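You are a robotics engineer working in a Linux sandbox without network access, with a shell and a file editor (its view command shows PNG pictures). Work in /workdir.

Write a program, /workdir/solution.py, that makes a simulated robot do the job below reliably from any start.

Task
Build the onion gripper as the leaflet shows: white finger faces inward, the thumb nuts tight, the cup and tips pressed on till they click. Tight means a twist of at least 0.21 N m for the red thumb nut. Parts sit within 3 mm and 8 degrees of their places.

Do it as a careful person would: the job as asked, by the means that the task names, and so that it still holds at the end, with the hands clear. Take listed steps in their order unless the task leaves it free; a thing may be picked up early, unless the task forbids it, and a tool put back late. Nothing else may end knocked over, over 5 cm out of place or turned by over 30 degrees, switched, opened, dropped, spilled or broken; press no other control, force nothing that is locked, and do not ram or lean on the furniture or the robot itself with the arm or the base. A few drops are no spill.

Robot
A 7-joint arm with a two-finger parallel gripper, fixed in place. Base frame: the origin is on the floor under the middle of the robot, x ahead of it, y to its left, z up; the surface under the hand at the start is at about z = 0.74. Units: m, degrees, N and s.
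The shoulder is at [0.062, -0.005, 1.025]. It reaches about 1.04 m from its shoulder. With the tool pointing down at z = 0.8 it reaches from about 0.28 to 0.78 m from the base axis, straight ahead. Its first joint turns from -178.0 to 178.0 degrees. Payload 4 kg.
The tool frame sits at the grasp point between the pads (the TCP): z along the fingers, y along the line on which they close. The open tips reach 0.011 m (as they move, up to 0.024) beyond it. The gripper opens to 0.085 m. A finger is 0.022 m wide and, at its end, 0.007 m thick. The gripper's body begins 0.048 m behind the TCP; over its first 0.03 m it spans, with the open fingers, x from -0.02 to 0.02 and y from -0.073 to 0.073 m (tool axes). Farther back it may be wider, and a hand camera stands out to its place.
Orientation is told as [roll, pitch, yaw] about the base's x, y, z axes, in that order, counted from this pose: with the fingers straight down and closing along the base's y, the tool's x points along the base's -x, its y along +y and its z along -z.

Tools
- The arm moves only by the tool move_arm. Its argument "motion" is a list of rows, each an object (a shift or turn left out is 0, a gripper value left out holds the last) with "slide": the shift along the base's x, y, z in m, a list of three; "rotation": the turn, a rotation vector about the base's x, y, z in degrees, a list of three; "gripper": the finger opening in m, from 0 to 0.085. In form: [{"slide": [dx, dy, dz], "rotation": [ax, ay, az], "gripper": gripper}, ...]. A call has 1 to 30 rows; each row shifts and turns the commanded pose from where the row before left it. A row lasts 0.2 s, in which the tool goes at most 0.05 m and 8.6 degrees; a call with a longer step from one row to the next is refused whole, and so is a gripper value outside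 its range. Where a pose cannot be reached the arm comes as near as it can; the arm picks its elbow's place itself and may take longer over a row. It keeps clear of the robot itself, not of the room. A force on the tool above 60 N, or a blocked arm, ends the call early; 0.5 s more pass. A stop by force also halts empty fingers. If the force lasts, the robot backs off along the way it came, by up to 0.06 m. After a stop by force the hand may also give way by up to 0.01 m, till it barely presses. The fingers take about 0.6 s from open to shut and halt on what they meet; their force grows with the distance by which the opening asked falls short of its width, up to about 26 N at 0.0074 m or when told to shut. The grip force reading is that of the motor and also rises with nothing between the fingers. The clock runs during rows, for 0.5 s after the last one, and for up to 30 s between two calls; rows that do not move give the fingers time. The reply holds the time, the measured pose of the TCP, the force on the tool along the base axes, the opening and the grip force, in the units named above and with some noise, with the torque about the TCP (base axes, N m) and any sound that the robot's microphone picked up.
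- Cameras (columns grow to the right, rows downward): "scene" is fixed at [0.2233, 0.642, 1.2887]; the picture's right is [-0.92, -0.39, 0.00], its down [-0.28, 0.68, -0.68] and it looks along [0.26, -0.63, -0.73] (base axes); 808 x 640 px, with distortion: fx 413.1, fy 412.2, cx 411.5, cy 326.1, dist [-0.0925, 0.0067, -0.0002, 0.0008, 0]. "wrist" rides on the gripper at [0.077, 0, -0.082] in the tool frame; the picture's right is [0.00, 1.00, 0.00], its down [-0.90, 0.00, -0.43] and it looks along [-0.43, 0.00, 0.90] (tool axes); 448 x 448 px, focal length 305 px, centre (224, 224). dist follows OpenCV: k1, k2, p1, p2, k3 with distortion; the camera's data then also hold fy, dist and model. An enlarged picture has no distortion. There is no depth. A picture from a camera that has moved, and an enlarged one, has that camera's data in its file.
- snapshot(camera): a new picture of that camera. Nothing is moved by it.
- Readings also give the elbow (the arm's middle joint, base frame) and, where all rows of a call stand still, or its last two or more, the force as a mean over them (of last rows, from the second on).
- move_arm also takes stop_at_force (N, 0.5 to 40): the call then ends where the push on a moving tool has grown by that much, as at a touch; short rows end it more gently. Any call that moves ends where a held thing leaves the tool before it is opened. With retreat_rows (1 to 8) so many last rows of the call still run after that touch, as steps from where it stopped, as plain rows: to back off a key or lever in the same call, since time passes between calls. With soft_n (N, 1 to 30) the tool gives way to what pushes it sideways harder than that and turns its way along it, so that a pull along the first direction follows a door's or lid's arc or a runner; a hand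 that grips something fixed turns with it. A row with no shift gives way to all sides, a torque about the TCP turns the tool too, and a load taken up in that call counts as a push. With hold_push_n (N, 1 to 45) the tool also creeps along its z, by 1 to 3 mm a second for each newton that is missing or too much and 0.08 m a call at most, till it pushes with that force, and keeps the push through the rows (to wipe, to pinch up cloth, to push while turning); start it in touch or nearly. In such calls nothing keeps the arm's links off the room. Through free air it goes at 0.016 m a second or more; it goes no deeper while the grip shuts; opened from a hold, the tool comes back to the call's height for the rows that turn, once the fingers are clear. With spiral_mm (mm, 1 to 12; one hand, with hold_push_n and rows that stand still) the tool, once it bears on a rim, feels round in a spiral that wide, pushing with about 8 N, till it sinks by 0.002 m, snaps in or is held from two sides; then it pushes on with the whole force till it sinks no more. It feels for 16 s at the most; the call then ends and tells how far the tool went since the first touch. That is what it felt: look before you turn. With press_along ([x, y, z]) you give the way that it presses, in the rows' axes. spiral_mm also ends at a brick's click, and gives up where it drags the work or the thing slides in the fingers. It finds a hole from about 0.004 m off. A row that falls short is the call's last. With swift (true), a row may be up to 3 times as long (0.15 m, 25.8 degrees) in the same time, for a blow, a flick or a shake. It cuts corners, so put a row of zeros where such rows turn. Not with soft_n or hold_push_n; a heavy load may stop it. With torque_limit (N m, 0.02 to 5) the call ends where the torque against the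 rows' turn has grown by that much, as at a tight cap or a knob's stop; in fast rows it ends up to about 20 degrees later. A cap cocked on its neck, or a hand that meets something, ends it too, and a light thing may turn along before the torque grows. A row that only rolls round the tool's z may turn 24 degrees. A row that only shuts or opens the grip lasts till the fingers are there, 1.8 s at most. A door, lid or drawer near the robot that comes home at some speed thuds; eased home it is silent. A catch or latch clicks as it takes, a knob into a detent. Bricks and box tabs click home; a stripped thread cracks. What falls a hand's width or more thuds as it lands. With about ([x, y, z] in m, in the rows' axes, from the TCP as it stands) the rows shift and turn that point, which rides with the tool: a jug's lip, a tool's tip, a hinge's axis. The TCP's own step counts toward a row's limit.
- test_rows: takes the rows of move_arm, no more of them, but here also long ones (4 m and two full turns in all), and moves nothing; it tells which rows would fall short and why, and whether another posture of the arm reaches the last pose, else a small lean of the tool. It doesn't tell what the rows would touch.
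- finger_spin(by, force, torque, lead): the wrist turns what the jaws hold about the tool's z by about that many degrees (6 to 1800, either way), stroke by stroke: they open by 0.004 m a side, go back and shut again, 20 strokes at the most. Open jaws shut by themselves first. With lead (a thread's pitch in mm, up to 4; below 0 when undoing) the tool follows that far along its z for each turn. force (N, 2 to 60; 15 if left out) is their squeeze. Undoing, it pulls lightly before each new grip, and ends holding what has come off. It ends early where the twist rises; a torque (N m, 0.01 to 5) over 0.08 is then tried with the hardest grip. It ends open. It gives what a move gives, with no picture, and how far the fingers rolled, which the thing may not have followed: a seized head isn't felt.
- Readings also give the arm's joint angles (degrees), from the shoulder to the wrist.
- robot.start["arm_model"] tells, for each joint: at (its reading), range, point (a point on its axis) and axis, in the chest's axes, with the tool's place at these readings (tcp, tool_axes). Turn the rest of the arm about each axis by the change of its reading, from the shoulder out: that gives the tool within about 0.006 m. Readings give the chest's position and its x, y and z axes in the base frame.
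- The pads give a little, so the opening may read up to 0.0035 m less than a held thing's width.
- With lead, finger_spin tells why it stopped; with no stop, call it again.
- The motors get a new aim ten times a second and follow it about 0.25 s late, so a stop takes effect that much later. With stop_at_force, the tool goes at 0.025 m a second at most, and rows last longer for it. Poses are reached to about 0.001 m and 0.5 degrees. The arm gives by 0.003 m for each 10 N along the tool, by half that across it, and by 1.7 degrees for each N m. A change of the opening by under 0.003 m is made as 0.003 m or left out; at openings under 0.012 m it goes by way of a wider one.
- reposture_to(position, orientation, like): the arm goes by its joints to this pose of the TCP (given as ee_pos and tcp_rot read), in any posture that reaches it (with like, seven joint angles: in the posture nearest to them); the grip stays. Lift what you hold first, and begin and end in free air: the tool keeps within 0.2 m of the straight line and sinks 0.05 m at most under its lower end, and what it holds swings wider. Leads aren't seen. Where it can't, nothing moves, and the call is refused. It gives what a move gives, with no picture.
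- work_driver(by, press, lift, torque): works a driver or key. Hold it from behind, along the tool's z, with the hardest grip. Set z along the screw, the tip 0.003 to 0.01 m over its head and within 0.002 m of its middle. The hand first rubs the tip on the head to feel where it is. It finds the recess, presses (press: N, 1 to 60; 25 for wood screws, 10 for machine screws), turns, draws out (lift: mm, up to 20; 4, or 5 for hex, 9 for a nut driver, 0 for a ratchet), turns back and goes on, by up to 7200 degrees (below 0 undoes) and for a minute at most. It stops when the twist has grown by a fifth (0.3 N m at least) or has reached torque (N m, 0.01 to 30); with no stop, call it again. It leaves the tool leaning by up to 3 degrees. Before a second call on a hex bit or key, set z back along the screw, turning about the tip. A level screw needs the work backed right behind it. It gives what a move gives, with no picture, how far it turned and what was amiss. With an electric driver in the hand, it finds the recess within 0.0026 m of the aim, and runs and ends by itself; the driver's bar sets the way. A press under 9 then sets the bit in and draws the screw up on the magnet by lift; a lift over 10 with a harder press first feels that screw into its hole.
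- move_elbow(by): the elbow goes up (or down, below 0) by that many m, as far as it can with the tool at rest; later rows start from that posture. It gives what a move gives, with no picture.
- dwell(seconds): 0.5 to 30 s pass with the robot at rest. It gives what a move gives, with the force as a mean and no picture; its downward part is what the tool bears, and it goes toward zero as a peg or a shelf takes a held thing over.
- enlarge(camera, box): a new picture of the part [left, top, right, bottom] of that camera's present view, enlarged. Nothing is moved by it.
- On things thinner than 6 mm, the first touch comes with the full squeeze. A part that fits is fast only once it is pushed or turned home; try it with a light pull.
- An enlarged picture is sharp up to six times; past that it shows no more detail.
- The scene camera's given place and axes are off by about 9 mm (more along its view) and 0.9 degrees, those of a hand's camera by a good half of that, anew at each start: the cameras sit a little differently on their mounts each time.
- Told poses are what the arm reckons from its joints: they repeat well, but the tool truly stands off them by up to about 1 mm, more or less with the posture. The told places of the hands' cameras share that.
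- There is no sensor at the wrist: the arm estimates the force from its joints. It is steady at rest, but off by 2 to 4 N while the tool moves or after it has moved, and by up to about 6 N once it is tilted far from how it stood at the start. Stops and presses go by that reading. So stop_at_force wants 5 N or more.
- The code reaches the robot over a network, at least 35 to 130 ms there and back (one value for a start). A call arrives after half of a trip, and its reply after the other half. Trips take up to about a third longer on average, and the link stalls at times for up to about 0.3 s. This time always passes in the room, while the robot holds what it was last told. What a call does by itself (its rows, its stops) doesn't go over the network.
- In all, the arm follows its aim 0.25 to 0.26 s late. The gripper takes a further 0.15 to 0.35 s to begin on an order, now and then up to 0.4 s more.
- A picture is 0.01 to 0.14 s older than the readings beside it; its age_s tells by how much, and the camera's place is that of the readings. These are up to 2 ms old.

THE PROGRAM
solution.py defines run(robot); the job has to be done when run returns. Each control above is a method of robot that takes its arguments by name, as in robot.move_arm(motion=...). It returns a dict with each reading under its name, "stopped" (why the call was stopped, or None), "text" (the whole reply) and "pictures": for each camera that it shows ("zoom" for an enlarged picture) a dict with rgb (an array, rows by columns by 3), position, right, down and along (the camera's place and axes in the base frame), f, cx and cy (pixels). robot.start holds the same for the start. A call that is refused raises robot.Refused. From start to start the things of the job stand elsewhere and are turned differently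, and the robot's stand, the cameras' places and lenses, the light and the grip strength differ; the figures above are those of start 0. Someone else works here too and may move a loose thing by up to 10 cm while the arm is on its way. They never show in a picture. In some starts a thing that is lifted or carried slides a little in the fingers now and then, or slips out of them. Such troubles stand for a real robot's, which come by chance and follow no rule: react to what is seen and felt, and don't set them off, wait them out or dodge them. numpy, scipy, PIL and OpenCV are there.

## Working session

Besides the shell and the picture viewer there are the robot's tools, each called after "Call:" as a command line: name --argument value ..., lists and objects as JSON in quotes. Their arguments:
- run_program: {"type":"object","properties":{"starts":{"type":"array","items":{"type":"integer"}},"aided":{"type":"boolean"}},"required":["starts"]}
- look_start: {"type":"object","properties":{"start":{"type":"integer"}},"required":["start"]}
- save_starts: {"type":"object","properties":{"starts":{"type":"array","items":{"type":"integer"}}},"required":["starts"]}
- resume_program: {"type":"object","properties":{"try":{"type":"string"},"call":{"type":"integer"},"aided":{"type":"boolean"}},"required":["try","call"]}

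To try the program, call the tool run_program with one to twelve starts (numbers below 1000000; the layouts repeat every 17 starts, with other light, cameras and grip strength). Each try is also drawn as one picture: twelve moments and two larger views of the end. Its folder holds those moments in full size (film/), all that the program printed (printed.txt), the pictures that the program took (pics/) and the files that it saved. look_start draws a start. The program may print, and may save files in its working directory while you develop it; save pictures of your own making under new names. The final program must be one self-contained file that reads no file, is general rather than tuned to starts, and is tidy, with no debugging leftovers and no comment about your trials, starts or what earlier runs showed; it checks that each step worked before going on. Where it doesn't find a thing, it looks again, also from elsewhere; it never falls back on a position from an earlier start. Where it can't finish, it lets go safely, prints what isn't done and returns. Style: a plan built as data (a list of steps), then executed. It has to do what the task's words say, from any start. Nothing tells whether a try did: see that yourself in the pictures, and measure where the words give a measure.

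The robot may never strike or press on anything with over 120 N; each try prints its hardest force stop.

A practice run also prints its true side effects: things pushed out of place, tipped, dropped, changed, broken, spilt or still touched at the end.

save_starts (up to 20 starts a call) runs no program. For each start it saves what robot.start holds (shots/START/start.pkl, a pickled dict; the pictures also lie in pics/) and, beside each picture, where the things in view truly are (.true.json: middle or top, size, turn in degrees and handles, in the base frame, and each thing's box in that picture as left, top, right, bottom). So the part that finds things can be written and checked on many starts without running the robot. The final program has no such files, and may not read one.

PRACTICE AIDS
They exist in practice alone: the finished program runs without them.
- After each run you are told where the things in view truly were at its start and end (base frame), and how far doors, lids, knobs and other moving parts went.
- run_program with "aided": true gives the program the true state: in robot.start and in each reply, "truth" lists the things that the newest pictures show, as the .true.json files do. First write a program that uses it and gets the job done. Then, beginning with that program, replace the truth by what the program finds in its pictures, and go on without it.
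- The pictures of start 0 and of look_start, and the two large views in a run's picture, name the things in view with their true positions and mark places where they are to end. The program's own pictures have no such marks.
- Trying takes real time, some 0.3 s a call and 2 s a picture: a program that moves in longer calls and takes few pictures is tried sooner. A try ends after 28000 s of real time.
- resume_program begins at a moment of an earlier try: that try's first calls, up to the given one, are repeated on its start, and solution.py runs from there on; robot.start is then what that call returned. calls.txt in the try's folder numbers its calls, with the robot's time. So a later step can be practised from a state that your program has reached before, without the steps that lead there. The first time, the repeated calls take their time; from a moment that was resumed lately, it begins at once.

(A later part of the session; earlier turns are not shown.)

Call:
run_program --starts '[0,1,2,3,4,5,6,7,8,9,10,11]'

```text
start 0: the program ran to its end; ended at 646 s after 481 calls; force stops 0; side effects: none; picture: runs/055_start0/film.png
truly, at the start (base frame, m): gripper palm middle [0.466, 0.235, 0.774], turned -60.0 degrees; bellows finger middle [0.314, 0.528, 0.791], turned 67.0 degrees; bellows finger middle [0.218, 0.472, 0.791], turned -65.0 degrees; bellows finger middle [0.34, 0.473, 0.791], turned -40.0 degrees; bellows finger middle [0.387, 0.433, 0.791], turned -40.0 degrees; spacer sleeve middle [0.551, 0.111, 0.751], turned -45.0 degrees; spacer sleeve middle [0.595, 0.067, 0.751], turned -45.0 degrees; spacer sleeve middle [0.622, 0.039, 0.751], turned -150.0 degrees; spacer sleeve middle [0.683, -0.021, 0.751], turned -45.0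 degrees; suction stem middle [0.301, 0.589, 0.771], turned -46.0 degrees; clamp plate middle [0.705, 0.133, 0.761], turned -45.0 degrees; red thumb nut middle [0.511, 0.069, 0.752], turned -45.0 degrees; finger tip middle [0.276, 0.455, 0.756], turned 131.0 degrees; red thumb nut middle [0.554, 0.026, 0.752], turned -45.0 degrees; finger tip middle [0.194, 0.52, 0.756], turned -85.0 degrees; red thumb nut middle [0.598, -0.018, 0.752], turned -45.0 degrees
truly, at the end (base frame, m): gripper palm middle [0.466, 0.236, 0.774], turned -60.0 degrees; bellows finger middle [0.442, 0.279, 0.811], turned 30.0 degrees; bellows finger middle [0.423, 0.211, 0.811], turned 119.0 degrees; bellows finger middle [0.491, 0.192, 0.811], turned -151.0 degrees; bellows finger middle [0.51, 0.26, 0.811], turned -60.0 degrees; suction stem middle [0.466, 0.236, 0.795], turned -143.0 degrees; clamp plate middle [0.466, 0.236, 0.793], turned -60.0 degrees; red thumb nut middle [0.511, 0.07, 0.752], turned -45.0 degrees; finger tip middle [0.276, 0.455, 0.756], turned 131.0 degrees; red thumb nut middle [0.554, 0.026, 0.752], turned -45.0 degrees; finger tip middle [0.194, 0.52, 0.756], turned -85.0 degrees; red thumb nut middle [0.488, 0.315, 0.804], turned -3.0 degrees; finger tip middle [0.249, 0.367, 0.756], turned -40.0 degrees; red thumb nut middle [0.642, -0.062, 0.752], turned -45.0 degrees; finger tip middle [0.297, 0.327, 0.756], turned -40.0 degrees; suction cup middle [0.308, 0.406, 0.759], turned -40.0 degrees
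stem in: the stem slipped out of the hand
real 566 cpu 62

start 1: the program ran to its end; ended at 591 s after 474 calls; force stops 0; side effects: none; picture: runs/055_start1/film.png
truly, at the start (base frame, m): gripper palm middle [0.458, 0.256, 0.774], turned -164.0 degrees; bellows finger middle [0.291, 0.625, 0.791], turned 50.0 degrees; bellows finger middle [0.318, 0.543, 0.791], turned 146.0 degrees; bellows finger middle [0.386, 0.505, 0.791], turned -45.0 degrees; bellows finger middle [0.43, 0.461, 0.791], turned -45.0 degrees; spacer sleeve middle [0.587, 0.146, 0.751], turned -45.0 degrees; spacer sleeve middle [0.631, 0.102, 0.751], turned -45.0 degrees; spacer sleeve middle [0.65, 0.066, 0.751], turned -71.0 degrees; spacer sleeve middle [0.718, 0.014, 0.751], turned -45.0 degrees; suction stem middle [0.237, 0.524, 0.775], turned -102.0 degrees; clamp plate middle [0.74, 0.168, 0.761], turned -45.0 degrees; red thumb nut middle [0.546, 0.105, 0.752], turned -45.0 degrees; finger tip middle [0.326, 0.484, 0.756], turned -156.0 degrees; red thumb nut middle [0.59, 0.061, 0.752], turned -45.0 degrees; finger tip middle [0.217, 0.462, 0.756], turned -78.0 degrees; red thumb nut middle [0.634, 0.017, 0.752], turned -45.0 degrees
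truly, at the end (base frame, m): gripper palm middle [0.458, 0.257, 0.774], turned -164.0 degrees; bellows finger middle [0.444, 0.305, 0.811], turned 16.0 degrees; bellows finger middle [0.41, 0.243, 0.811], turned 107.0 degrees; bellows finger middle [0.506, 0.271, 0.811], turned -74.0 degrees; bellows finger middle [0.472, 0.209, 0.811], turned -164.0 degrees; suction stem middle [0.458, 0.256, 0.795], turned -145.0 degrees; clamp plate middle [0.458, 0.256, 0.793], turned 17.0 degrees; red thumb nut middle [0.546, 0.105, 0.752], turned -45.0 degrees; finger tip middle [0.326, 0.484, 0.756], turned -156.0 degrees; red thumb nut middle [0.59, 0.061, 0.752], turned -45.0 degrees; finger tip middle [0.217, 0.462, 0.756], turned -78.0 degrees; red thumb nut middle [0.497, 0.329, 0.804], turned -23.0 degrees; finger tip middle [0.287, 0.406, 0.756], turned -45.0 degrees; red thumb nut middle [0.677, -0.027, 0.752], turned -45.0 degrees; finger tip middle [0.331, 0.362, 0.756], turned -45.0 degrees; suction cup middle [0.348, 0.441, 0.759], turned -45.0 degrees
plate on: the plate was missed
plate on: the plate was missed
real 522 cpu 55

start 2: the program ran to its end; ended at 603 s after 450 calls; force stops 0; side effects: none; picture: runs/055_start2/film.png
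truly, at the start (base frame, m): gripper palm middle [0.571, 0.299, 0.774], turned 29.0 degrees; bellows finger middle [0.256, 0.5, 0.791], turned -88.0 degrees; bellows finger middle [0.435, 0.586, 0.791], turned -71.0 degrees; bellows finger middle [0.449, 0.523, 0.791], turned -43.0 degrees; bellows finger middle [0.494, 0.48, 0.791], turned -43.0 degrees; spacer sleeve middle [0.658, 0.146, 0.751], turned -45.0 degrees; spacer sleeve middle [0.701, 0.102, 0.751], turned -45.0 degrees; spacer sleeve middle [0.732, 0.042, 0.751], turned -68.0 degrees; spacer sleeve middle [0.809, -0.008, 0.751], turned 71.0 degrees; suction stem middle [0.292, 0.537, 0.775], turned 142.0 degrees; clamp plate middle [0.811, 0.168, 0.761], turned -45.0 degrees; red thumb nut middle [0.617, 0.105, 0.752], turned -45.0 degrees; finger tip middle [0.37, 0.488, 0.756], turned 48.0 degrees; red thumb nut middle [0.66, 0.061, 0.752], turned -45.0 degrees; finger tip middle [0.355, 0.583, 0.756], turned 0.0 degrees; red thumb nut middle [0.704, 0.017, 0.752], turned -45.0 degrees
truly, at the end (base frame, m): gripper palm middle [0.571, 0.299, 0.774], turned 29.0 degrees; bellows finger middle [0.615, 0.324, 0.811], turned -62.0 degrees; bellows finger middle [0.547, 0.343, 0.811], turned 29.0 degrees; bellows finger middle [0.528, 0.275, 0.811], turned 119.0 degrees; bellows finger middle [0.596, 0.256, 0.811], turned -150.0 degrees; suction stem middle [0.571, 0.299, 0.795], turned 110.0 degrees; clamp plate middle [0.571, 0.299, 0.793], turned 29.0 degrees; red thumb nut middle [0.617, 0.105, 0.752], turned -45.0 degrees; finger tip middle [0.37, 0.488, 0.756], turned 48.0 degrees; red thumb nut middle [0.661, 0.061, 0.752], turned -45.0 degrees; finger tip middle [0.355, 0.583, 0.756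], turned 0.0 degrees; red thumb nut middle [0.594, 0.378, 0.804], turned -10.0 degrees; finger tip middle [0.353, 0.421, 0.756], turned -43.0 degrees; red thumb nut middle [0.748, -0.027, 0.752], turned -45.0 degrees; finger tip middle [0.398, 0.378, 0.756], turned -43.0 degrees; suction cup middle [0.414, 0.457, 0.759], turned -43.0 degrees
real 514 cpu 49

start 3: the program ran to its end; ended at 647 s after 479 calls; force stops 0; side effects: none; picture: runs/055_start3/film.png
truly, at the start (base frame, m): gripper palm middle [0.568, 0.239, 0.774], turned 148.0 degrees; bellows finger middle [0.385, 0.573, 0.791], turned 52.0 degrees; bellows finger middle [0.467, 0.519, 0.791], turned -134.0 degrees; bellows finger middle [0.488, 0.474, 0.791], turned -46.0 degrees; bellows finger middle [0.532, 0.43, 0.791], turned -46.0 degrees; spacer sleeve middle [0.693, 0.111, 0.751], turned -45.0 degrees; spacer sleeve middle [0.737, 0.067, 0.751], turned -45.0 degrees; spacer sleeve middle [0.792, 0.029, 0.751], turned 38.0 degrees; spacer sleeve middle [0.824, -0.021, 0.751], turned -45.0 degrees; suction stem middle [0.447, 0.613, 0.771], turned -22.0 degrees; clamp plate middle [0.846, 0.133, 0.761], turned -45.0 degrees; red thumb nut middle [0.652, 0.07, 0.752], turned -45.0 degrees; finger tip middle [0.302, 0.466, 0.756], turned -46.0 degrees; red thumb nut middle [0.696, 0.026, 0.752], turned -45.0 degrees; finger tip middle [0.373, 0.419, 0.756], turned 78.0 degrees; red thumb nut middle [0.74, -0.018, 0.752], turned -45.0 degrees
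truly, at the end (base frame, m): gripper palm middle [0.568, 0.239, 0.774], turned 148.0 degrees; bellows finger middle [0.595, 0.282, 0.811], turned -33.0 degrees; bellows finger middle [0.542, 0.197, 0.811], turned 148.0 degrees; bellows finger middle [0.526, 0.266, 0.811], turned 58.0 degrees; bellows finger middle [0.611, 0.213, 0.811], turned -122.0 degrees; suction stem middle [0.569, 0.239, 0.795], turned -54.0 degrees; clamp plate middle [0.568, 0.238, 0.793], turned 58.0 degrees; red thumb nut middle [0.652, 0.07, 0.752], turned -45.0 degrees; finger tip middle [0.302, 0.466, 0.756], turned -46.0 degrees; red thumb nut middle [0.696, 0.026, 0.752], turned -45.0 degrees; finger tip middle [0.373, 0.419, 0.756], turned 78.0 degrees; red thumb nut middle [0.648, 0.257, 0.804], turned -63.0 degrees; finger tip middle [0.388, 0.377, 0.756], turned -46.0 degrees; red thumb nut middle [0.783, -0.062, 0.752], turned -45.0 degrees; finger tip middle [0.431, 0.332, 0.756], turned -46.0 degrees; suction cup middle [0.45, 0.41, 0.759], turned -46.0 degrees
real 539 cpu 49

start 4: the program ran to its end; ended at 552 s after 442 calls; force stops 0; side effects: none; picture: runs/055_start4/film.png
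truly, at the start (base frame, m): gripper palm middle [0.411, 0.217, 0.774], turned -76.0 degrees; bellows finger middle [0.263, 0.557, 0.791], turned -45.0 degrees; bellows finger middle [0.336, 0.523, 0.791], turned 27.0 degrees; bellows finger middle [0.351, 0.47, 0.791], turned -45.0 degrees; bellows finger middle [0.394, 0.426, 0.791], turned -45.0 degrees; spacer sleeve middle [0.551, 0.111, 0.751], turned -45.0 degrees; spacer sleeve middle [0.595, 0.067, 0.751], turned -45.0 degrees; spacer sleeve middle [0.609, 0.024, 0.751], turned 73.0 degrees; spacer sleeve middle [0.683, -0.041, 0.751], turned 118.0 degrees; suction stem middle [0.244, 0.504, 0.775], turned -121.0 degrees; clamp plate middle [0.705, 0.133, 0.761], turned -45.0 degrees; red thumb nut middle [0.511, 0.069, 0.752], turned -45.0 degrees; finger tip middle [0.237, 0.445, 0.756], turned 94.0 degrees; red thumb nut middle [0.554, 0.026, 0.752], turned -45.0 degrees; finger tip middle [0.173, 0.479, 0.756], turned -175.0 degrees; red thumb nut middle [0.598, -0.018, 0.752], turned -45.0 degrees
truly, at the end (base frame, m): gripper palm middle [0.411, 0.217, 0.774], turned -76.0 degrees; bellows finger middle [0.423, 0.169, 0.811], turned -166.0 degrees; bellows finger middle [0.362, 0.205, 0.811], turned 105.0 degrees; bellows finger middle [0.398, 0.266, 0.811], turned 14.0 degrees; bellows finger middle [0.459, 0.23, 0.811], turned -76.0 degrees; suction stem middle [0.41, 0.217, 0.795], turned -167.0 degrees; clamp plate middle [0.41, 0.218, 0.793], turned -76.0 degrees; red thumb nut middle [0.511, 0.07, 0.752], turned -45.0 degrees; finger tip middle [0.237, 0.445, 0.756], turned 94.0 degrees; finger tip middle [0.173, 0.479, 0.756], turned -175.0 degrees; red thumb nut middle [0.453,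 0.288, 0.804], turned -31.0 degrees; finger tip middle [0.252, 0.371, 0.756], turned -45.0 degrees; finger tip middle [0.295, 0.327, 0.756], turned -45.0 degrees; suction cup middle [0.313, 0.405, 0.759], turned -45.0 degrees; finger tray middle [0.279, 0.442, 0.746], turned -45.0 degrees; gripper leaflet middle [0.705, 0.482, 0.873], turned -45.0 degrees
real 495 cpu 45

start 5: the program ran to its end; ended at 670 s after 485 calls; force stops 0; side effects: none; picture: runs/055_start5/film.png
truly, at the start (base frame, m): gripper palm middle [0.596, 0.298, 0.774], turned -40.0 degrees; bellows finger middle [0.327, 0.565, 0.791], turned -30.0 degrees; bellows finger middle [0.416, 0.567, 0.791], turned -39.0 degrees; bellows finger middle [0.465, 0.528, 0.791], turned -39.0 degrees; bellows finger middle [0.513, 0.49, 0.791], turned -39.0 degrees; spacer sleeve middle [0.658, 0.146, 0.751], turned -45.0 degrees; spacer sleeve middle [0.701, 0.102, 0.751], turned -45.0 degrees; spacer sleeve middle [0.745, 0.058, 0.751], turned -45.0 degrees; spacer sleeve middle [0.789, 0.014, 0.751], turned -45.0 degrees; suction stem middle [0.386, 0.531, 0.775], turned -19.0 degrees; clamp plate middle [0.811, 0.168, 0.761], turned -45.0 degrees; red thumb nut middle [0.617, 0.105, 0.752], turned -45.0 degrees; finger tip middle [0.379, 0.47, 0.756], turned 77.0 degrees; red thumb nut middle [0.66, 0.061, 0.752], turned -45.0 degrees; finger tip middle [0.316, 0.497, 0.756], turned 20.0 degrees; red thumb nut middle [0.704, 0.017, 0.752], turned -45.0 degrees
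truly, at the end (base frame, m): gripper palm middle [0.596, 0.298, 0.774], turned -40.0 degrees; bellows finger middle [0.557, 0.33, 0.811], turned 50.0 degrees; bellows finger middle [0.563, 0.26, 0.811], turned 140.0 degrees; bellows finger middle [0.634, 0.266, 0.811], turned -130.0 degrees; bellows finger middle [0.628, 0.336, 0.811], turned -40.0 degrees; suction stem middle [0.596, 0.298, 0.795], turned -14.0 degrees; clamp plate middle [0.597, 0.299, 0.793], turned 50.0 degrees; red thumb nut middle [0.617, 0.105, 0.752], turned -45.0 degrees; finger tip middle [0.379, 0.47, 0.756], turned 77.0 degrees; red thumb nut middle [0.66, 0.061, 0.752], turned -45.0 degrees; finger tip middle [0.316, 0.497, 0.756], turned 20.0 degrees; red thumb nut middle [0.678, 0.305, 0.804], turned -78.0 degrees; finger tip middle [0.378, 0.419, 0.756], turned -39.0 degrees; red thumb nut middle [0.748, -0.027, 0.752], turned -45.0 degrees; finger tip middle [0.426, 0.38, 0.756], turned -39.0 degrees; suction cup middle [0.435, 0.46, 0.759], turned -39.0 degrees
sleeve 2 on: the sleeve does not stand as it seemed to
real 569 cpu 57

start 6: the program ran to its end; ended at 593 s after 442 calls; force stops 0; side effects: none; picture: runs/055_start6/film.png
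truly, at the start (base frame, m): gripper palm middle [0.458, 0.213, 0.774], turned -56.0 degrees; bellows finger middle [0.369, 0.513, 0.791], turned 115.0 degrees; bellows finger middle [0.292, 0.534, 0.791], turned -98.0 degrees; bellows finger middle [0.413, 0.471, 0.791], turned -47.0 degrees; bellows finger middle [0.455, 0.425, 0.791], turned -47.0 degrees; spacer sleeve middle [0.623, 0.108, 0.751], turned -43.0 degrees; spacer sleeve middle [0.669, 0.065, 0.751], turned -43.0 degrees; spacer sleeve middle [0.701, 0.053, 0.751], turned 23.0 degrees; spacer sleeve middle [0.759, -0.019, 0.751], turned -43.0 degrees; suction stem middle [0.305, 0.481, 0.775], turned -47.0 degrees; clamp plate middle [0.776, 0.135, 0.761], turned -43.0 degrees; red thumb nut middle [0.584, 0.066, 0.752], turned -43.0 degrees; finger tip middle [0.253, 0.5, 0.756], turned 165.0 degrees; red thumb nut middle [0.629, 0.023, 0.752], turned -43.0 degrees; finger tip middle [0.317, 0.433, 0.756], turned 56.0 degrees; red thumb nut middle [0.674, -0.019, 0.752], turned -43.0 degrees
truly, at the end (base frame, m): gripper palm middle [0.458, 0.213, 0.774], turned -56.0 degrees; bellows finger middle [0.43, 0.255, 0.811], turned 34.0 degrees; bellows finger middle [0.486, 0.172, 0.811], turned -146.0 degrees; bellows finger middle [0.417, 0.185, 0.811], turned 124.0 degrees; bellows finger middle [0.5, 0.241, 0.811], turned -56.0 degrees; suction stem middle [0.458, 0.212, 0.795], turned -88.0 degrees; clamp plate middle [0.457, 0.212, 0.793], turned 34.0 degrees; red thumb nut middle [0.584, 0.066, 0.752], turned -43.0 degrees; red thumb nut middle [0.629, 0.023, 0.752], turned -43.0 degrees; finger tip middle [0.317, 0.434, 0.756], turned 56.0 degrees; red thumb nut middle [0.473, 0.293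, 0.804], turned 4.0 degrees; finger tip middle [0.311, 0.376, 0.756], turned -47.0 degrees; red thumb nut middle [0.72, -0.062, 0.752], turned -43.0 degrees; finger tip middle [0.353, 0.33, 0.756], turned -47.0 degrees; suction cup middle [0.373, 0.408, 0.759], turned -47.0 degrees; finger tray middle [0.341, 0.446, 0.746], turned -47.0 degrees
real 520 cpu 49

start 7: the program ran to its end; ended at 614 s after 444 calls; force stops 0; side effects: none; picture: runs/055_start7/film.png
truly, at the start (base frame, m): gripper palm middle [0.515, 0.166, 0.774], turned 78.0 degrees; bellows finger middle [0.366, 0.493, 0.791], turned -144.0 degrees; bellows finger middle [0.3, 0.446, 0.791], turned -59.0 degrees; bellows finger middle [0.455, 0.43, 0.791], turned -45.0 degrees; bellows finger middle [0.499, 0.386, 0.791], turned -45.0 degrees; spacer sleeve middle [0.658, 0.075, 0.751], turned -45.0 degrees; spacer sleeve middle [0.701, 0.031, 0.751], turned -45.0 degrees; spacer sleeve middle [0.745, -0.012, 0.751], turned -45.0 degrees; spacer sleeve middle [0.816, -0.066, 0.751], turned -55.0 degrees; suction stem middle [0.347, 0.406, 0.775], turned 152.0 degrees; clamp plate middle [0.811, 0.097, 0.761], turned -45.0 degrees; red thumb nut middle [0.617, 0.034, 0.752], turned -45.0 degrees; finger tip middle [0.268, 0.418, 0.756], turned -45.0 degrees; red thumb nut middle [0.66, -0.01, 0.752], turned -45.0 degrees; finger tip middle [0.296, 0.386, 0.756], turned -150.0 degrees; red thumb nut middle [0.704, -0.053, 0.752], turned -45.0 degrees
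truly, at the end (base frame, m): gripper palm middle [0.515, 0.166, 0.774], turned 78.0 degrees; bellows finger middle [0.466, 0.176, 0.811], turned 78.0 degrees; bellows finger middle [0.505, 0.117, 0.811], turned 168.0 degrees; bellows finger middle [0.525, 0.215, 0.811], turned -12.0 degrees; bellows finger middle [0.564, 0.156, 0.811], turned -102.0 degrees; suction stem middle [0.515, 0.166, 0.795], turned 80.0 degrees; clamp plate middle [0.515, 0.167, 0.793], turned -11.0 degrees; red thumb nut middle [0.617, 0.034, 0.752], turned -45.0 degrees; finger tip middle [0.268, 0.418, 0.756], turned -45.0 degrees; red thumb nut middle [0.584, 0.211, 0.804], turned -43.0 degrees; finger tip middle [0.296, 0.386, 0.756], turned -150.0 degrees; finger tip middle [0.356, 0.331, 0.756], turned -45.0 degrees; finger tip middle [0.4, 0.287, 0.756], turned -45.0 degrees; suction cup middle [0.417, 0.365, 0.759], turned -45.0 degrees; clamp plate tray middle [0.767, 0.053, 0.749], turned -45.0 degrees; gripper leaflet middle [0.849, 0.387, 0.873], turned -42.0 degrees
real 538 cpu 46

start 8: the program ran to its end; ended at 534 s after 435 calls; force stops 0; side effects: none; picture: runs/055_start8/film.png
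truly, at the start (base frame, m): gripper palm middle [0.403, 0.216, 0.774], turned 128.0 degrees; bellows finger middle [0.188, 0.513, 0.791], turned -4.0 degrees; bellows finger middle [0.257, 0.477, 0.791], turned 57.0 degrees; bellows finger middle [0.351, 0.47, 0.791], turned -45.0 degrees; bellows finger middle [0.394, 0.426, 0.791], turned -45.0 degrees; spacer sleeve middle [0.552, 0.11, 0.751], turned -45.0 degrees; spacer sleeve middle [0.595, 0.066, 0.751], turned -45.0 degrees; spacer sleeve middle [0.625, 0.023, 0.751], turned -178.0 degrees; spacer sleeve middle [0.666, -0.025, 0.751], turned 124.0 degrees; suction stem middle [0.32, 0.591, 0.771], turned -54.0 degrees; clamp plate middle [0.705, 0.132, 0.761], turned -45.0 degrees; red thumb nut middle [0.511, 0.069, 0.752], turned -45.0 degrees; finger tip middle [0.286, 0.551, 0.756], turned -174.0 degrees; red thumb nut middle [0.554, 0.025, 0.752], turned -45.0 degrees; finger tip middle [0.298, 0.456, 0.756], turned -176.0 degrees; red thumb nut middle [0.598, -0.018, 0.752], turned -45.0 degrees
truly, at the end (base frame, m): gripper palm middle [0.403, 0.216, 0.774], turned 128.0 degrees; bellows finger middle [0.434, 0.177, 0.811], turned -142.0 degrees; bellows finger middle [0.373, 0.255, 0.811], turned 38.0 degrees; bellows finger middle [0.364, 0.185, 0.811], turned 129.0 degrees; bellows finger middle [0.442, 0.247, 0.811], turned -52.0 degrees; suction stem middle [0.403, 0.216, 0.795], turned -75.0 degrees; clamp plate middle [0.402, 0.216, 0.793], turned -52.0 degrees; red thumb nut middle [0.511, 0.069, 0.752], turned -45.0 degrees; finger tip middle [0.286, 0.551, 0.756], turned -174.0 degrees; red thumb nut middle [0.554, 0.025, 0.752], turned -45.0 degrees; finger tip middle [0.298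, 0.456, 0.756], turned -176.0 degrees; red thumb nut middle [0.413, 0.297, 0.804], turned 0.0 degrees; finger tip middle [0.252, 0.371, 0.756], turned -45.0 degrees; red thumb nut middle [0.642, -0.062, 0.752], turned -45.0 degrees; finger tip middle [0.296, 0.327, 0.756], turned -45.0 degrees; suction cup middle [0.313, 0.405, 0.759], turned -45.0 degrees
real 476 cpu 45

start 9: the program ran to its end; ended at 586 s after 447 calls; force stops 0; side effects: none; picture: runs/055_start9/film.png
truly, at the start (base frame, m): gripper palm middle [0.537, 0.247, 0.774], turned -27.0 degrees; bellows finger middle [0.283, 0.491, 0.791], turned 100.0 degrees; bellows finger middle [0.383, 0.522, 0.791], turned -46.0 degrees; bellows finger middle [0.426, 0.477, 0.791], turned -46.0 degrees; bellows finger middle [0.469, 0.432, 0.791], turned -46.0 degrees; spacer sleeve middle [0.622, 0.11, 0.751], turned -45.0 degrees; spacer sleeve middle [0.666, 0.066, 0.751], turned -45.0 degrees; spacer sleeve middle [0.71, 0.007, 0.751], turned -134.0 degrees; spacer sleeve middle [0.752, -0.007, 0.751], turned -166.0 degrees; suction stem middle [0.339, 0.462, 0.775], turned 65.0 degrees; clamp plate middle [0.776, 0.132, 0.761], turned -45.0 degrees; red thumb nut middle [0.581, 0.069, 0.752], turned -45.0 degrees; finger tip middle [0.239, 0.471, 0.756], turned -46.0 degrees; red thumb nut middle [0.625, 0.025, 0.752], turned -45.0 degrees; finger tip middle [0.319, 0.548, 0.756], turned 10.0 degrees; red thumb nut middle [0.669, -0.018, 0.752], turned -45.0 degrees
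truly, at the end (base frame, m): gripper palm middle [0.537, 0.247, 0.774], turned -27.0 degrees; bellows finger middle [0.493, 0.269, 0.811], turned 63.0 degrees; bellows finger middle [0.514, 0.202, 0.811], turned 153.0 degrees; bellows finger middle [0.56, 0.292, 0.811], turned -27.0 degrees; bellows finger middle [0.581, 0.225, 0.811], turned -117.0 degrees; suction stem middle [0.536, 0.247, 0.795], turned 69.0 degrees; clamp plate middle [0.537, 0.248, 0.793], turned 63.0 degrees; red thumb nut middle [0.581, 0.069, 0.752], turned -45.0 degrees; finger tip middle [0.239, 0.471, 0.756], turned -46.0 degrees; red thumb nut middle [0.625, 0.025, 0.752], turned -45.0 degrees; finger tip middle [0.319, 0.548, 0.756], turned 10.0 degrees; red thumb nut middle [0.615, 0.273, 0.804], turned -61.0 degrees; finger tip middle [0.324, 0.381, 0.756], turned -46.0 degrees; red thumb nut middle [0.713, -0.062, 0.752], turned -45.0 degrees; finger tip middle [0.367, 0.336, 0.756], turned -46.0 degrees; suction cup middle [0.387, 0.414, 0.759], turned -46.0 degrees
real 527 cpu 49

start 10: the program ran to its end; ended at 669 s after 522 calls; force stops 0; side effects: none; picture: runs/055_start10/film.png
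truly, at the start (base frame, m): gripper palm middle [0.548, 0.135, 0.774], turned 37.0 degrees; bellows finger middle [0.445, 0.473, 0.787], turned -28.0 degrees; bellows finger middle [0.392, 0.398, 0.791], turned -164.0 degrees; bellows finger middle [0.457, 0.364, 0.791], turned -45.0 degrees; bellows finger middle [0.5, 0.32, 0.791], turned -45.0 degrees; spacer sleeve middle [0.658, 0.005, 0.751], turned -45.0 degrees; spacer sleeve middle [0.701, -0.039, 0.751], turned -45.0 degrees; spacer sleeve middle [0.804, -0.153, 0.751], turned 88.0 degrees; spacer sleeve middle [0.711, -0.075, 0.751], turned -150.0 degrees; suction stem middle [0.315, 0.373, 0.775], turned -4.0 degrees; clamp plate middle [0.811, 0.026, 0.761], turned -45.0 degrees; red thumb nut middle [0.617, -0.037, 0.752], turned -45.0 degrees; finger tip middle [0.27, 0.352, 0.756], turned -45.0 degrees; red thumb nut middle [0.66, -0.08, 0.752], turned -45.0 degrees; finger tip middle [0.365, 0.332, 0.756], turned 95.0 degrees; red thumb nut middle [0.704, -0.124, 0.752], turned -45.0 degrees
truly, at the end (base frame, m): gripper palm middle [0.548, 0.136, 0.774], turned 36.0 degrees; bellows finger middle [0.578, 0.096, 0.811], turned -143.0 degrees; bellows finger middle [0.518, 0.176, 0.811], turned 36.0 degrees; bellows finger middle [0.588, 0.165, 0.811], turned -54.0 degrees; bellows finger middle [0.508, 0.106, 0.811], turned 126.0 degrees; suction stem middle [0.548, 0.135, 0.795], turned -43.0 degrees; clamp plate middle [0.548, 0.136, 0.793], turned 36.0 degrees; red thumb nut middle [0.56, 0.217, 0.804], turned -1.0 degrees; finger tip middle [0.27, 0.352, 0.756], turned -45.0 degrees; red thumb nut middle [0.661, -0.08, 0.752], turned -45.0 degrees; finger tip middle [0.365, 0.332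, 0.756], turned 95.0 degrees; red thumb nut middle [0.704, -0.124, 0.752], turned -45.0 degrees; finger tip middle [0.358, 0.265, 0.756], turned -45.0 degrees; red thumb nut middle [0.748, -0.168, 0.752], turned -45.0 degrees; finger tip middle [0.402, 0.221, 0.756], turned -45.0 degrees; suction cup middle [0.419, 0.299, 0.759], turned -45.0 degrees
real 560 cpu 46

start 11: the program ran to its end; ended at 1074 s after 745 calls; force stops 0; side effects: none; picture: runs/055_start11/film.png
truly, at the start (base frame, m): gripper palm middle [0.59, 0.249, 0.774], turned -21.0 degrees; bellows finger middle [0.39, 0.55, 0.791], turned 0.0 degrees; bellows finger middle [0.433, 0.526, 0.791], turned -45.0 degrees; bellows finger middle [0.492, 0.47, 0.791], turned -45.0 degrees; bellows finger middle [0.536, 0.426, 0.791], turned -45.0 degrees; spacer sleeve middle [0.693, 0.111, 0.751], turned -45.0 degrees; spacer sleeve middle [0.737, 0.067, 0.751], turned -45.0 degrees; spacer sleeve middle [0.781, 0.023, 0.751], turned -45.0 degrees; spacer sleeve middle [0.856, -0.032, 0.751], turned 94.0 degrees; suction stem middle [0.384, 0.476, 0.775], turned -45.0 degrees; clamp plate middle [0.846, 0.133, 0.761], turned -45.0 degrees; red thumb nut middle [0.652, 0.07, 0.752], turned -45.0 degrees; finger tip middle [0.336, 0.498, 0.756], turned 24.0 degrees; red thumb nut middle [0.696, 0.026, 0.752], turned -45.0 degrees; finger tip middle [0.379, 0.417, 0.756], turned -153.0 degrees; red thumb nut middle [0.74, -0.018, 0.752], turned -45.0 degrees
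truly, at the end (base frame, m): gripper palm middle [0.59, 0.249, 0.774], turned -21.0 degrees; bellows finger middle [0.544, 0.267, 0.811], turned 69.0 degrees; bellows finger middle [0.572, 0.203, 0.811], turned 158.0 degrees; bellows finger middle [0.637, 0.232, 0.811], turned -111.0 degrees; bellows finger middle [0.608, 0.296, 0.811], turned -21.0 degrees; suction stem middle [0.589, 0.25, 0.795], turned -35.0 degrees; clamp plate middle [0.59, 0.25, 0.793], turned -21.0 degrees; red thumb nut middle [0.652, 0.07, 0.752], turned -45.0 degrees; finger tip middle [0.439, 0.456, 0.756], turned -5.0 degrees; red thumb nut middle [0.696, 0.026, 0.752], turned -45.0 degrees; finger tip middle [0.401, 0.476, 0.756], turned -49.0 degrees; red thumb nut middle [0.665, 0.283, 0.804], turned -53.0 degrees; finger tip middle [0.4, 0.416, 0.756], turned 0.0 degrees; red thumb nut middle [0.784, -0.062, 0.752], turned -45.0 degrees; finger tip middle [0.437, 0.327, 0.756], turned -45.0 degrees; suction cup middle [0.455, 0.405, 0.759], turned -45.0 degrees
stem in: the stem does not stand as it seemed to
stem in: there is no way to take the part
stem in: there is no way to take the part
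stem in: there is no way to take the part
real 830 cpu 177
```

```bash
cd /workdir; for s in 0 1 2 3 4 5 6 7 8 9 10 11; do echo "== $s"; grep -h "CONFIG\|confirm plate\|rubbed" runs/055_start$s/notes.txt | cut -c1-110; sed -n '/===== nut 1 on/,$p' runs/055_start$s/notes.txt | grep -m2 " palm \[\| pin "; done
```

```text
== 0
[0 0s] CONFIG (-1.5, 2, -1.2)
[367 458s] confirm plate [-0.08  0.17  0.45  0.11  0.16  0.03] 0.96
[383 475s] palm [0.06 1.73 1.56] -0.0 0.85
[387 477s] pin [-0.63 -1.76  0.  ] 0.98
== 1
[0 0s] CONFIG (2.3, -2.3, 0)
[363 424s] confirm plate [ 0.94 -0.63  0.23 -0.07  0.05  0.39] 0.92
[378 441s] palm [0.09 1.39 1.15] 0.39 0.85
[382 443s] pin [-0.05 -1.66  0.  ] 0.99
== 2
[0 0s] CONFIG (0, 0, -2)
[345 433s] confirm plate [-0.26  0.18  1.11  0.01 -0.15  0.25] 0.92
[360 450s] palm [0.1  1.59 0.56] 0.01 0.86
[364 452s] pin [-0.75 -2.18  0.  ] 0.98
== 3
[0 0s] CONFIG (2, 1, 1.2)
[366 457s] confirm plate [ 0.24 -0.63  1.13  0.19  0.08  0.01] 0.97
[381 474s] palm [0.57 0.55 1.15] 0.07 0.87
[385 476s] pin [-0.58 -0.51  0.  ] 0.99
== 4
[0 0s] CONFIG (0, 0, 2)
[317 368s] confirm plate [-0.52  0.63  0.94  0.03  0.44  0.11] 0.92
[334 387s] palm [0.56 1.15 1.4 ] 0.26 0.92
[338 389s] pin [-0.3  -1.47  0.  ] 0.97
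== 5
[0 0s] CONFIG (-2.3, -2.3, 0)
[367 464s] confirm plate [-1.1  -3.18 18.93 -0.15  0.25 -0.3 ] 0.99
[370 467s] confirm plate [-1.35 -3.55 18.75 -0.05  0.12 -0.28] 0.93
[373 481s] rubbed 1 -0.1 [ 0.7 -1.   6.3] None
[376 486s] confirm plate [-0.37  1.41  0.58 -0.14  0.01  0.11] 0.93
[390 504s] palm [0.71 0.42 1.38] 0.05 0.95
[394 506s] pin [-0.1  -0.01  0.  ] 0.96
== 6
[0 0s] CONFIG (2.3, 2.3, 0)
[329 397s] confirm plate [ 2.14  0.44 18.37  0.16  0.12  0.06] 1.0
[332 400s] confirm plate [ 2.07  0.81 18.76 -0.08  0.11  0.04] 0.99
[335 413s] rubbed 1 17.6 [1.4 0.8 8.1] None
[336 418s] rubbed 2 -0.3 [ 2.3 -0.2  7. ] None
[339 422s] confirm plate [-1.54 -0.98  0.6   0.01  0.14  0.16] 0.94
[353 441s] palm [-0.06  2.24  1.37] 0.02 0.9
[357 443s] pin [-0.51 -2.84  0.  ] 0.88
== 7
[0 0s] CONFIG (-2.3, 2.3, 0)
[310 391s] confirm plate [-1.31  0.6  27.29 -4.73  0.06  0.12] 0.46
[313 395s] confirm plate [-1.75  4.63 27.16 -8.31  0.22 -0.58] 0.99
[316 412s] rubbed 1 0.7 [-1.6 -1.3  7. ] None
[320 422s] confirm plate [ 0.12 -0.18  1.14  0.42  0.03  0.48] 0.94
[334 440s] palm [1.11 1.41 1.93] 0.06 0.88
[338 442s] pin [-0.99 -1.31  0.  ] 0.96
== 8
[0 0s] CONFIG (3, 0, 0)
[320 364s] confirm plate [-0.48 -0.34  1.24 -0.17  0.25 -0.46] 0.95
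[335 381s] palm [-0.06  0.99  1.46] -0.12 0.83
[339 383s] pin [ 0.67 -2.14  0.  ] 0.96
== 9
[0 0s] CONFIG (0, 3, 0)
[313 380s] confirm plate [ 1.000e-02  2.940e+00  1.821e+01 -5.000e-02  2.000e-02 -2.500e-01] 0.98
[316 384s] confirm plate [ 0.14  2.66 18.63 -0.2   0.14 -0.27] 0.9
[319 398s] rubbed 1 -0.2 [-0.1  0.9  6.5] None
[322 403s] confirm plate [ 1.09 -0.98  0.2  -0.2   0.17 -0.04] 0.86
[337 421s] palm [0.9  0.4  0.78] 0.14 0.95
[341 423s] pin [-0.98 -0.44  0.  ] 1.0
== 10
[0 0s] CONFIG (-3, 0, 0)
[320 406s] confirm plate [-0.27 -0.32  0.75  0.27  0.02  0.2 ] 0.95
[336 424s] palm [0.31 1.57 1.22] -0.02 0.83
[340 426s] pin [-1.14 -2.77  0.  ] 0.99
== 11
[0 0s] CONFIG (0, -3, 0)
[617 855s] confirm plate [ 0.11 -3.55 18.71  0.11  0.06  0.47] 0.96
[620 859s] confirm plate [ 2.000e-01 -3.160e+00  1.864e+01 -1.800e-01 -1.000e-02  4.800e-01] 0.9
[623 873s] rubbed 1 18.0 [ 1.2 -1.4  7.7] None
[624 878s] rubbed 2 -0.1 [-1.6 -2.7  7.2] None
[627 883s] confirm plate [ 0.36 -0.74  0.53 -0.24 -0.12 -0.14] 0.89
[641 900s] palm [0.92 0.79 1.21] 0.09 0.92
[645 902s] pin [-0.96 -0.5   0.  ] 0.89
```

```bash
cd /workdir; sed -n '/===== stem in/,/===== sleeve 1/p' runs/055_start11/notes.txt | cut -c1-170 | head -70; echo; sed -n '/===== plate on/,/===== plate down/p' runs/055_start1/notes.txt | cut -c1-170; sed -n 255,345p dev/h_build.py
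```

```text
[32 50s] ===== stem in
[39 62s] looked for stem [0.379 0.511] ['tip', 'tip', 'tip', 'cup', 'finger', 'finger', 'finger', 'stem', 'nut', 'nut', 'nut', 'nut', 'plate', 'sleeve', 'sleeve', 'sleeve
[42 68s] watch A stem [383.9 476.5 744.1] 0.0 single [0.1 0.3 0.9] 0.96
[45 73s] watch B stem agreement 0.04
[45 73s] SETBACK stem in the stem does not stand as it seemed to [0.384 0.477 0.84 ]
[45 73s] STATE setback45.pkl call 45
[52 82s] guess stem 0.88 [0.289 0.45  0.76 ]
[59 94s] studied stem [319.7 456.2 758.5] lean 105 22 0.95
[62 100s] stand up tip [0.337 0.499 0.756] lean 0 cost -28.0 hold 7.0 tool 0 179 -> [0.44  0.456 0.744] 0 0 190
[65 106s] refit [-0.6 -0.5  0.2]
[72 113s] gripped tip 0.0228 27.6 lean 0.1
[83 133s] guess tip 0.93 [0.44  0.456 0.744]
[91 146s] studied tip [439.6 456.5 755.7] lean 0 0 0.84
[91 146s] guess stem 0.65 [0.29 0.45 0.76]
[98 160s] studied stem [319.6 456.4 758.2] lean 105 22 0.95
[101 168s] stand up tip [0.379 0.418 0.756] lean 0 cost -28.0 hold 7.0 tool 0 127 -> [0.4   0.476 0.744] 0 0 230
[104 178s] refit [-0.7  0.6 -0. ]
[108 183s] gripped tip 0.0223 26.9 lean 0.0
[118 204s] guess tip 0.95 [0.401 0.476 0.744]
[125 215s] studied tip [400.9 476.7 756.8] lean 0 0 1.0
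[125 215s] guess stem 0.89 [0.289 0.449 0.76 ]
[133 228s] studied stem [319.7 456.4 757.8] lean 105 23 0.91
[136 234s] stand up tip [0.393 0.371 0.756] lean 0 cost -28.0 hold 7.0 tool 0 132 -> [0.4   0.416 0.744] 0 0 174
[143 244s] refit [-0.6  0.6  0.1]
[146 248s] gripped tip 0.0228 26.4 lean 0.3
[156 266s] guess tip 0.95 [0.4   0.416 0.744]
[163 276s] studied tip [400.5 416.6 756.3] lean 0 0 1.0
[163 276s] guess stem 0.92 [0.289 0.449 0.76 ]
[171 287s] studied stem [319.6 456.4 757.7] lean 106 22 0.93
[174 292s] SETBACK stem in there is no way to take the part [0.293 0.411 1.036]
[174 292s] STATE setback174.pkl call 174
[180 304s] guess stem 0.92 [0.289 0.448 0.76 ]
[187 315s] studied stem [319.7 456.4 758.2] lean 105 22 0.94
[190 322s] SETBACK stem in there is no way to take the part [0.293 0.41  1.035]
[190 322s] STATE setback190.pkl call 190
[197 333s] guess stem 0.86 [0.292 0.449 0.76 ]
[204 343s] studied stem [319.8 456.5 758.6] lean 106 22 0.95
[207 349s] SETBACK stem in there is no way to take the part [0.293 0.41  1.036]
[207 349s] STATE setback207.pkl call 207
[214 362s] guess stem 0.87 [0.291 0.449 0.76 ]
[221 371s] studied stem [319.8 456.5 757.6] lean 105 22 0.95
[224 376s] stand up stem [0.32  0.457 0.758] lean 105 cost 172.0 hold 7.0 tool 0 143 -> [0.359 0.398 0.766] 105 0 87
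[230 383s] refit [-0.1 -0.1  0.7]
[237 391s] gripped stem 0.0161 26.6 lean 0.2
[244 409s] centred [46.6, 27.0, -2.1, 72.8, 1.3, 81.6, -93.2] [ 48.  32.   0.  74.   0.  86. -93.]
[249 415s] guess stem 0.85 [0.358 0.399 0.76 ]
[256 424s] studied stem [379.8 377.1 758.4] lean 106 -45 0.87
[259 429s] stand up stem [0.38  0.377 0.758] lean 106 cost 14.6 hold 3.3 tool 50 295 -> [0.341 0.454 0.745] 6 50 73
[264 436s] refit [-0.1 -0.1  0.2]
[269 442s] gripped stem 0.0161 26.4 lean 49.8
[281 469s] guess stem 0.92 [0.339 0.457 0.744]
[288 478s] studied stem [340.9 454.3 775.6] lean 0 0 0.91
[288 478s] guess finger 0.58 [0.432 0.524 0.744]
[296 493s] studied finger [433.5 526.  791.6] lean 0 0 0.83
[299 500s] watch A stem [340.7 454.6 744.6] 0.0 single [0.  0.1 0.3] 0.94
[302 504s] watch B stem [340.6 454.7 745. ] 0.0 single [-0.1  0.  -0. ] 0.93
[304 506s] watch C stem [340.6 454.7 744.9] 0.0 single [0.  0.2 0.2] 0.97
[306 508s] gripped stem 0.0161 26.7 lean 0.2
[307 508s] held stem [-0.1  -0.03 -0.    0.   -0.    0.  ] 0.95 0.0161
[310 513s] palm [0.59 0.07 0.08] -0.14 0.97
[313 515s] held stem [-0.19 -0.01  0.42  0.   -0.07  0.  ] 0.99 0.0161
[314 515s] palm [-0.29  0.57  0.22] 0.04 0.99
[315 516s] settled [ 0.11  0.09 15.28] [0.1  0.02 0.16]
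[316 519s] down [0.19 0.71 1.22] [-0.6 -0.7  0.9] True
[319 522s] confirm stem [ 0.04 -0.47  0.87] -0.0 0.96
[319 522s] STATE state02.pkl call 319
[319 522s] ===== sleeve 1 on

[285 331s] ===== plate on
[289 334s] watch A plate [741.1 167.4 759.3] 45.0 single [-0.   0.1 -0.4] 1.0
[292 337s] watch B plate [741.1 167.4 759.5] 45.0 single [ 0.2 -0.1  0.6] 1.0
[296 342s] gripped plate 0.0 28.6 lean 0.9
[296 342s] SETBACK plate on the plate was missed [0.714 0.135 0.788]
[296 342s] STATE setback296.pkl call 296
[309 359s] studied plate [761.8 187.3 761.9] lean 0 0 0.92
[312 363s] watch A plate [761.5 187.5 758.9] -135.0 single [-0.   0.1 -0.2] 0.98
[315 367s] watch B plate [761.3 187.5 759.2] -135.1 single [-0.2 -0.1  0.1] 1.0
[320 373s] gripped plate 0.0 28.2 lean 0.8
[320 373s] SETBACK plate on the plate was missed [0.735 0.158 0.788]
[320 373s] STATE setback320.pkl call 320
[334 392s] studied plate [778.4 205.9 761.5] lean 0 0 0.95
[337 397s] watch A plate [778.  206.1 758.5] -134.7 single [-0.  -0.1  0.4] 0.99
[340 400s] watch B plate [778.  205.8 759.1] -134.7 single [ 0.1 -0.1  0.2] 1.0
[344 405s] gripped plate 0.0627 37.5 lean 0.2
[345 405s] held plate [ 0.36  0.02 -0.26  0.03  0.09  0.34] 1.0 0.0627
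[348 411s] palm [0.28 0.07 0.02] -0.02 0.98
[351 413s] held plate [-0.02 -0.04 -0.01 -0.03  0.01 -0.  ] 0.99 0.0627
[354 416s] settled [-0.26  0.31 71.99] [ 0.12 -0.07 -0.04]
[355 418s] lowered 49.5 [ 1.2  1.5 -2.3] None
[356 418s] held plate [ 0.01 -0.01  0.01  0.02  0.02 -0.01] 0.94 0.0627
[357 420s] lowered 44.1 [ 0.7  1.1 -1.7] None
[358 420s] held plate [ 0.02 -0.01 -0.12 -0.07 -0.   -0.03] 0.86 0.0627
[359 420s] MISPLACED [ 2.4  1.7 -3.8]
[362 424s] STATE state11.pkl call 362
[362 424s] ===== plate down
    def plan_move(self, thing, spots, margin):
        """The cheapest way to take a part and set it down on one of the spots: the move and the part's last pose."""
        bench, kind = self.bench, thing.kind
        points = hand_points(kind)
        others = [other for other in bench.obstacles() if other is not thing]
        area = bench.kit_area(np.zeros(2), thing.middle())

        def has_room(tool, least):
            if not (reachable(tool) and reachable(shifted(tool, z=0.035)) and 60 < winding(tool) < 300
                    and depth_in(area, (wrist_of(tool) + SHOULDER)[None, :2])[0] > -0.03):
                return False
            placed = carry(tool, points)
            return placed[points[:, 2] < -0.03, 2].min() > bench.table + 0.02 and clearance(placed, others) > least

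        def can_go_on(pose):
            return lean_of(pose) < 45 or any(has_room(move.tool, 0.006) for move in turning_moves(Thing(kind, pose))[:6]
                                             if move.turns)

        hopeless = set()
        for move in sorted(turning_moves(thing), key=lambda move: move.cost + self.retry_cost(move.tool) / 10):
            end = tuple(np.round((move.rest @ inverse(move.held))[2, :3], 1)) + (round(move.rest[2, 2], 1),)
            if end in hopeless or not has_room(move.tool, margin):
                continue
            for spot in spots:
                poses = [standing(*spot, yaw) @ move.rest for yaw in range(0, 360, 15)]
                for pose in sorted(poses, key=lambda pose: abs(winding(pose @ inverse(move.held)) - 180)):
                    if has_room(pose @ inverse(move.held), 0.006) and can_go_on(pose):
                        return move, pose
            hopeless.add(end)
        return None

    def plan_among(self, things):
        """A move for one of these parts or for a neighbour that may hem them in; at a pinch, one that grazes others."""
        def distance(point):
            return min(np.linalg.norm(point - thing.middle()) for thing in things)

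        bench = self.bench
        spots = bench.free_spots(things[0].middle())
        aside = sorted(spots, key=lambda spot: -min(distance(spot), 0.12))
        near = [thing for thing in bench.loose if thing.kind is not PLATE and distance(thing.middle()) < 0.12
                and (thing in things or not thing.studied or not bench.stands(thing))]
        for margin in (0.002, -0.002):
            for thing in sorted(near, key=lambda thing: distance(thing.middle())):
                plan = self.plan_move(thing, (spots if thing in things else aside)[:30], margin)
                if plan:
                    return thing, *plan
        raise Setback('there is no way to take the part')

    def stand_up(self, things):
        """Sets one of these parts, or a neighbour, down on a free spot: upright, or a step nearer to that."""
        arm, bench = self.arm, self.bench
        thing, move, pose = self.plan_among(things)
        kind = thing.kind
        note('stand up', kind.name, np.round(thing.middle(), 3), 'lean', round(lean_of(thing.pose)), 'cost', round(move.cost, 1), 'hold', round(move.hold, 1), 'tool', round(tilt_of(move.tool)), round(winding(move.tool)), '->', np.round(pose[:3, 3], 3), round(lean_of(pose)), round(tilt_of(pose @ inverse(move.held))), round(winding(pose @ inverse(move.held))))
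        height = bench.carry_height(kind) + 0.02
        self.tried.append(move.tool)
        above = shifted(move.tool, z=max(0.02, thing.points()[:, 2].max() + 0.025 - move.tool[2, 3]))
        arm.travel(above, height, room_opening(kind))
        arm.settle(above)
        middle = thing.middle()
        views = [*thing.studied, bench.close_up(kind, thing.pose)]
        thing.pose = fit(views, kind.shape, thing.pose, [3, 3, 3, 3, 3, 0])[0]
        note('refit', np.round((thing.middle() - middle) / MM, 1))
        tool = shifted(move.tool, *(thing.middle() - middle))
        arm.settle(shifted(tool, z=above[2, 3] - tool[2, 3]))
        if self.descend(tool) > move.hold:
            raise Setback('the hand met something beside the %s' % kind.name)
        self.close_on(thing)
        arm.must_follow(straight(arm.aim, shifted(arm.aim, z=0.04), 0.008))
        self.put_down(pose, height)
        bench.survey(pose[:2, 3], kind)

    def plan_levelling(self, plate):
        """The easiest grip through the plate's windows, and the pose on the rails to which it is carried."""
        bench = self.bench
        points, height = surface_points(gripper_solids(WIDE_OPEN)), bench.carry_height()
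        others = [thing for thing in bench.obstacles() if thing is not plate]
        rests = [] if self.rails is None else [self.rails @ standing(0, 0, 0, yaw) for yaw in range(0, 360, 90)]

        def cost(tool):
            if carry(tool, points[points[:, 2] < -0.03])[:, 2].min() < bench.table + 0.02:
                return np.inf
            return tilt_of(tool) + awkwardness(tool, height, points, others) + self.retry_cost(tool)

        options = [window_grip(yaw, lean) for yaw in range(0, 360, 90) for lean in (-20, *range(20, 51, 5))]
        plans = [(cost(plate.pose @ grip) + cost(rest @ grip) / 2, grip, rest) for grip in options for rest in rests]
        least, *plan = min(plans, key=lambda plan: plan[0], default=[np.inf])
        if least == np.inf:
            raise Setback('there is no way to take the plate')
        return plan
```

```bash
cd /workdir; sed -n '290,298p;316,321p;340,346p' runs/055_start1/trace.txt | cut -c1-260; grep -l "plate was missed" runs/0*/notes.txt runs/0*/printed.txt; ls runs/055_start1/fits | sed -n '/^028[5-9]\|^029\|^03[01]/p'
```

```text
290 move_arm 1 {} [0.7103, 0.1368, 0.909] [0.2, 0.0, 135.2] [0.9, -0.6, -0.7] 0.073 [15.7, 57.0, 12.9, 39.9, -10.7, 84.0, -52.3] 
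291 move_arm 6 {} [0.7103, 0.137, 0.793] [0.2, 0.0, 135.2] [0.9, 0.8, 1.0] 0.073 [16.1, 62.6, 12.1, 49.5, -11.4, 69.0, -51.2] 
292 enlarge 0 {'camera': 'wrist', 'box': [0, 0, 448, 448]} None None None None None 
293 move_arm 1 {} [0.7108, 0.1365, 0.7857] [0.1, 0.0, 135.2] [2.1, 2.1, 1.1] 0.073 [16.1, 63.1, 12.0, 49.8, -11.5, 68.1, -51.1] 
294 move_arm 1 {} [0.7105, 0.1364, 0.7854] [0.2, 0.0, 135.2] [1.9, 2.1, 0.8] 0.073 [16.1, 63.1, 12.1, 49.9, -11.5, 68.1, -51.1] 
295 move_arm 4 {'stop_at_force': 7} [0.7128, 0.1379, 0.7776] [-1.0, 0.0, 135.2] [0.7, 2.6, 6.4] 0.0737 [15.8, 63.2, 11.6, 51.0, -11.9, 65.8, -50.5] 
296 move_arm 1 {} [0.7142, 0.1348, 0.788] [-0.8, 0.3, 134.9] [-2.2, -1.4, 19.1] 0.0 [15.8, 62.7, 11.9, 50.3, -11.7, 67.2, -50.9] 
297 move_arm 8 {} [0.7103, 0.1371, 0.8259] [-0.3, 0.0, 135.0] [-0.2, 0.2, -0.4] 0.0 [16.0, 60.2, 12.2, 48.5, -11.2, 71.9, -51.4] stopped in row 3: the held thing left the tool; the commande
298 move_arm 9 {} [0.6895, 0.1322, 1.0324] [-0.2, 0.0, 135.0] [-1.9, 2.0, 0.5] 0.0 [14.5, 52.3, 12.6, 26.8, -10.3, 101.2, -53.7] 
316 move_arm 1 {} [0.7308, 0.1574, 0.785] [0.1, 0.1, 134.9] [-1.5, 0.3, 0.7] 0.0726 [16.6, 67.4, 11.7, 40.0, -11.1, 73.4, -53.9] 
317 move_arm 1 {} [0.7303, 0.1566, 0.7848] [-0.3, -0.2, 134.9] [-1.5, 1.1, 1.5] 0.0726 [16.3, 67.1, 11.4, 40.6, -11.4, 72.9, -53.5] 
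318 move_arm 1 {} [0.7306, 0.1568, 0.7852] [-0.3, -0.2, 134.9] [-1.6, 1.1, 1.5] 0.0726 [16.3, 67.1, 11.4, 40.6, -11.4, 72.9, -53.5] 
319 move_arm 4 {'stop_at_force': 7} [0.7327, 0.1579, 0.778] [-0.7, 0.4, 135.1] [0.6, 1.9, 7.6] 0.0733 [16.6, 67.4, 11.5, 41.2, -11.3, 71.3, -53.5] 
320 move_arm 1 {} [0.7347, 0.1575, 0.7881] [-0.7, 0.3, 135.3] [-0.7, -0.8, 17.7] 0.0 [16.3, 67.2, 11.5, 39.7, -11.2, 73.0, -53.4] 
321 move_arm 8 {} [0.7276, 0.1562, 0.8253] [0.0, 0.0, 135.2] [-0.6, 1.3, 0.9] 0.0 [16.5, 64.4, 11.7, 39.0, -10.8, 77.3, -53.8] stopped in row 3: the held thing left the tool; the commande
340 enlarge 0 {'camera': 'wrist', 'box': [0, 0, 448, 448]} None None None None None 
341 move_arm 1 {} [0.7477, 0.1754, 0.7857] [0.2, 0.3, 135.4] [1.6, -1.4, -0.6] 0.0718 [16.7, 72.2, 10.7, 28.5, -10.0, 79.7, -56.1] 
342 move_arm 1 {} [0.7475, 0.1753, 0.7852] [0.3, 0.3, 135.4] [1.6, -1.3, -1.1] 0.0718 [16.6, 72.2, 10.7, 28.6, -10.0, 79.7, -56.1] 
343 move_arm 4 {'stop_at_force': 7} [0.7467, 0.1751, 0.7715] [-0.1, -0.1, 135.4] [0.6, 2.0, -0.2] 0.0718 [16.5, 72.6, 10.4, 30.3, -10.3, 77.5, -55.7] 
344 move_arm 1 {} [0.747, 0.1751, 0.772] [-0.2, 0.0, 135.1] [0.8, 0.7, 0.4] 0.0627 [16.5, 72.5, 10.4, 30.4, -10.3, 77.4, -55.9] 
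345 enlarge 0 {'camera': 'wrist', 'box': [0, 0, 448, 448]} None None None None None 
346 move_arm 2 {} [0.7473, 0.1748, 0.7869] [0.3, -0.1, 135.1] [1.8, 1.5, -3.7] 0.0627 [16.4, 72.3, 10.6, 28.0, -10.2, 80.4, -56.3] 
runs/055_start1/notes.txt
runs/055_start1/printed.txt
0289_082_watch_PLATE.pkl
0292_083_watch_PLATE.pkl
0302_084_plate_guesses_PLATE.pkl
0302_085_plate_guesses_PLATE.pkl
0302_086_plate_guesses_PLATE.pkl
0302_087_plate_guesses_PLATE.pkl
0302_088_plate_guesses_PLATE.pkl
0302_089_plate_guesses_PLATE.pkl
0302_090_plate_guesses_PLATE.pkl
0302_091_plate_guesses_PLATE.pkl
0302_092_plate_guesses_PLATE.pkl
0302_093_plate_guesses_PLATE.pkl
0302_094_plate_guesses_PLATE.pkl
0302_095_plate_guesses_PLATE.pkl
0312_096_watch_PLATE.pkl
0315_097_watch_PLATE.pkl
```

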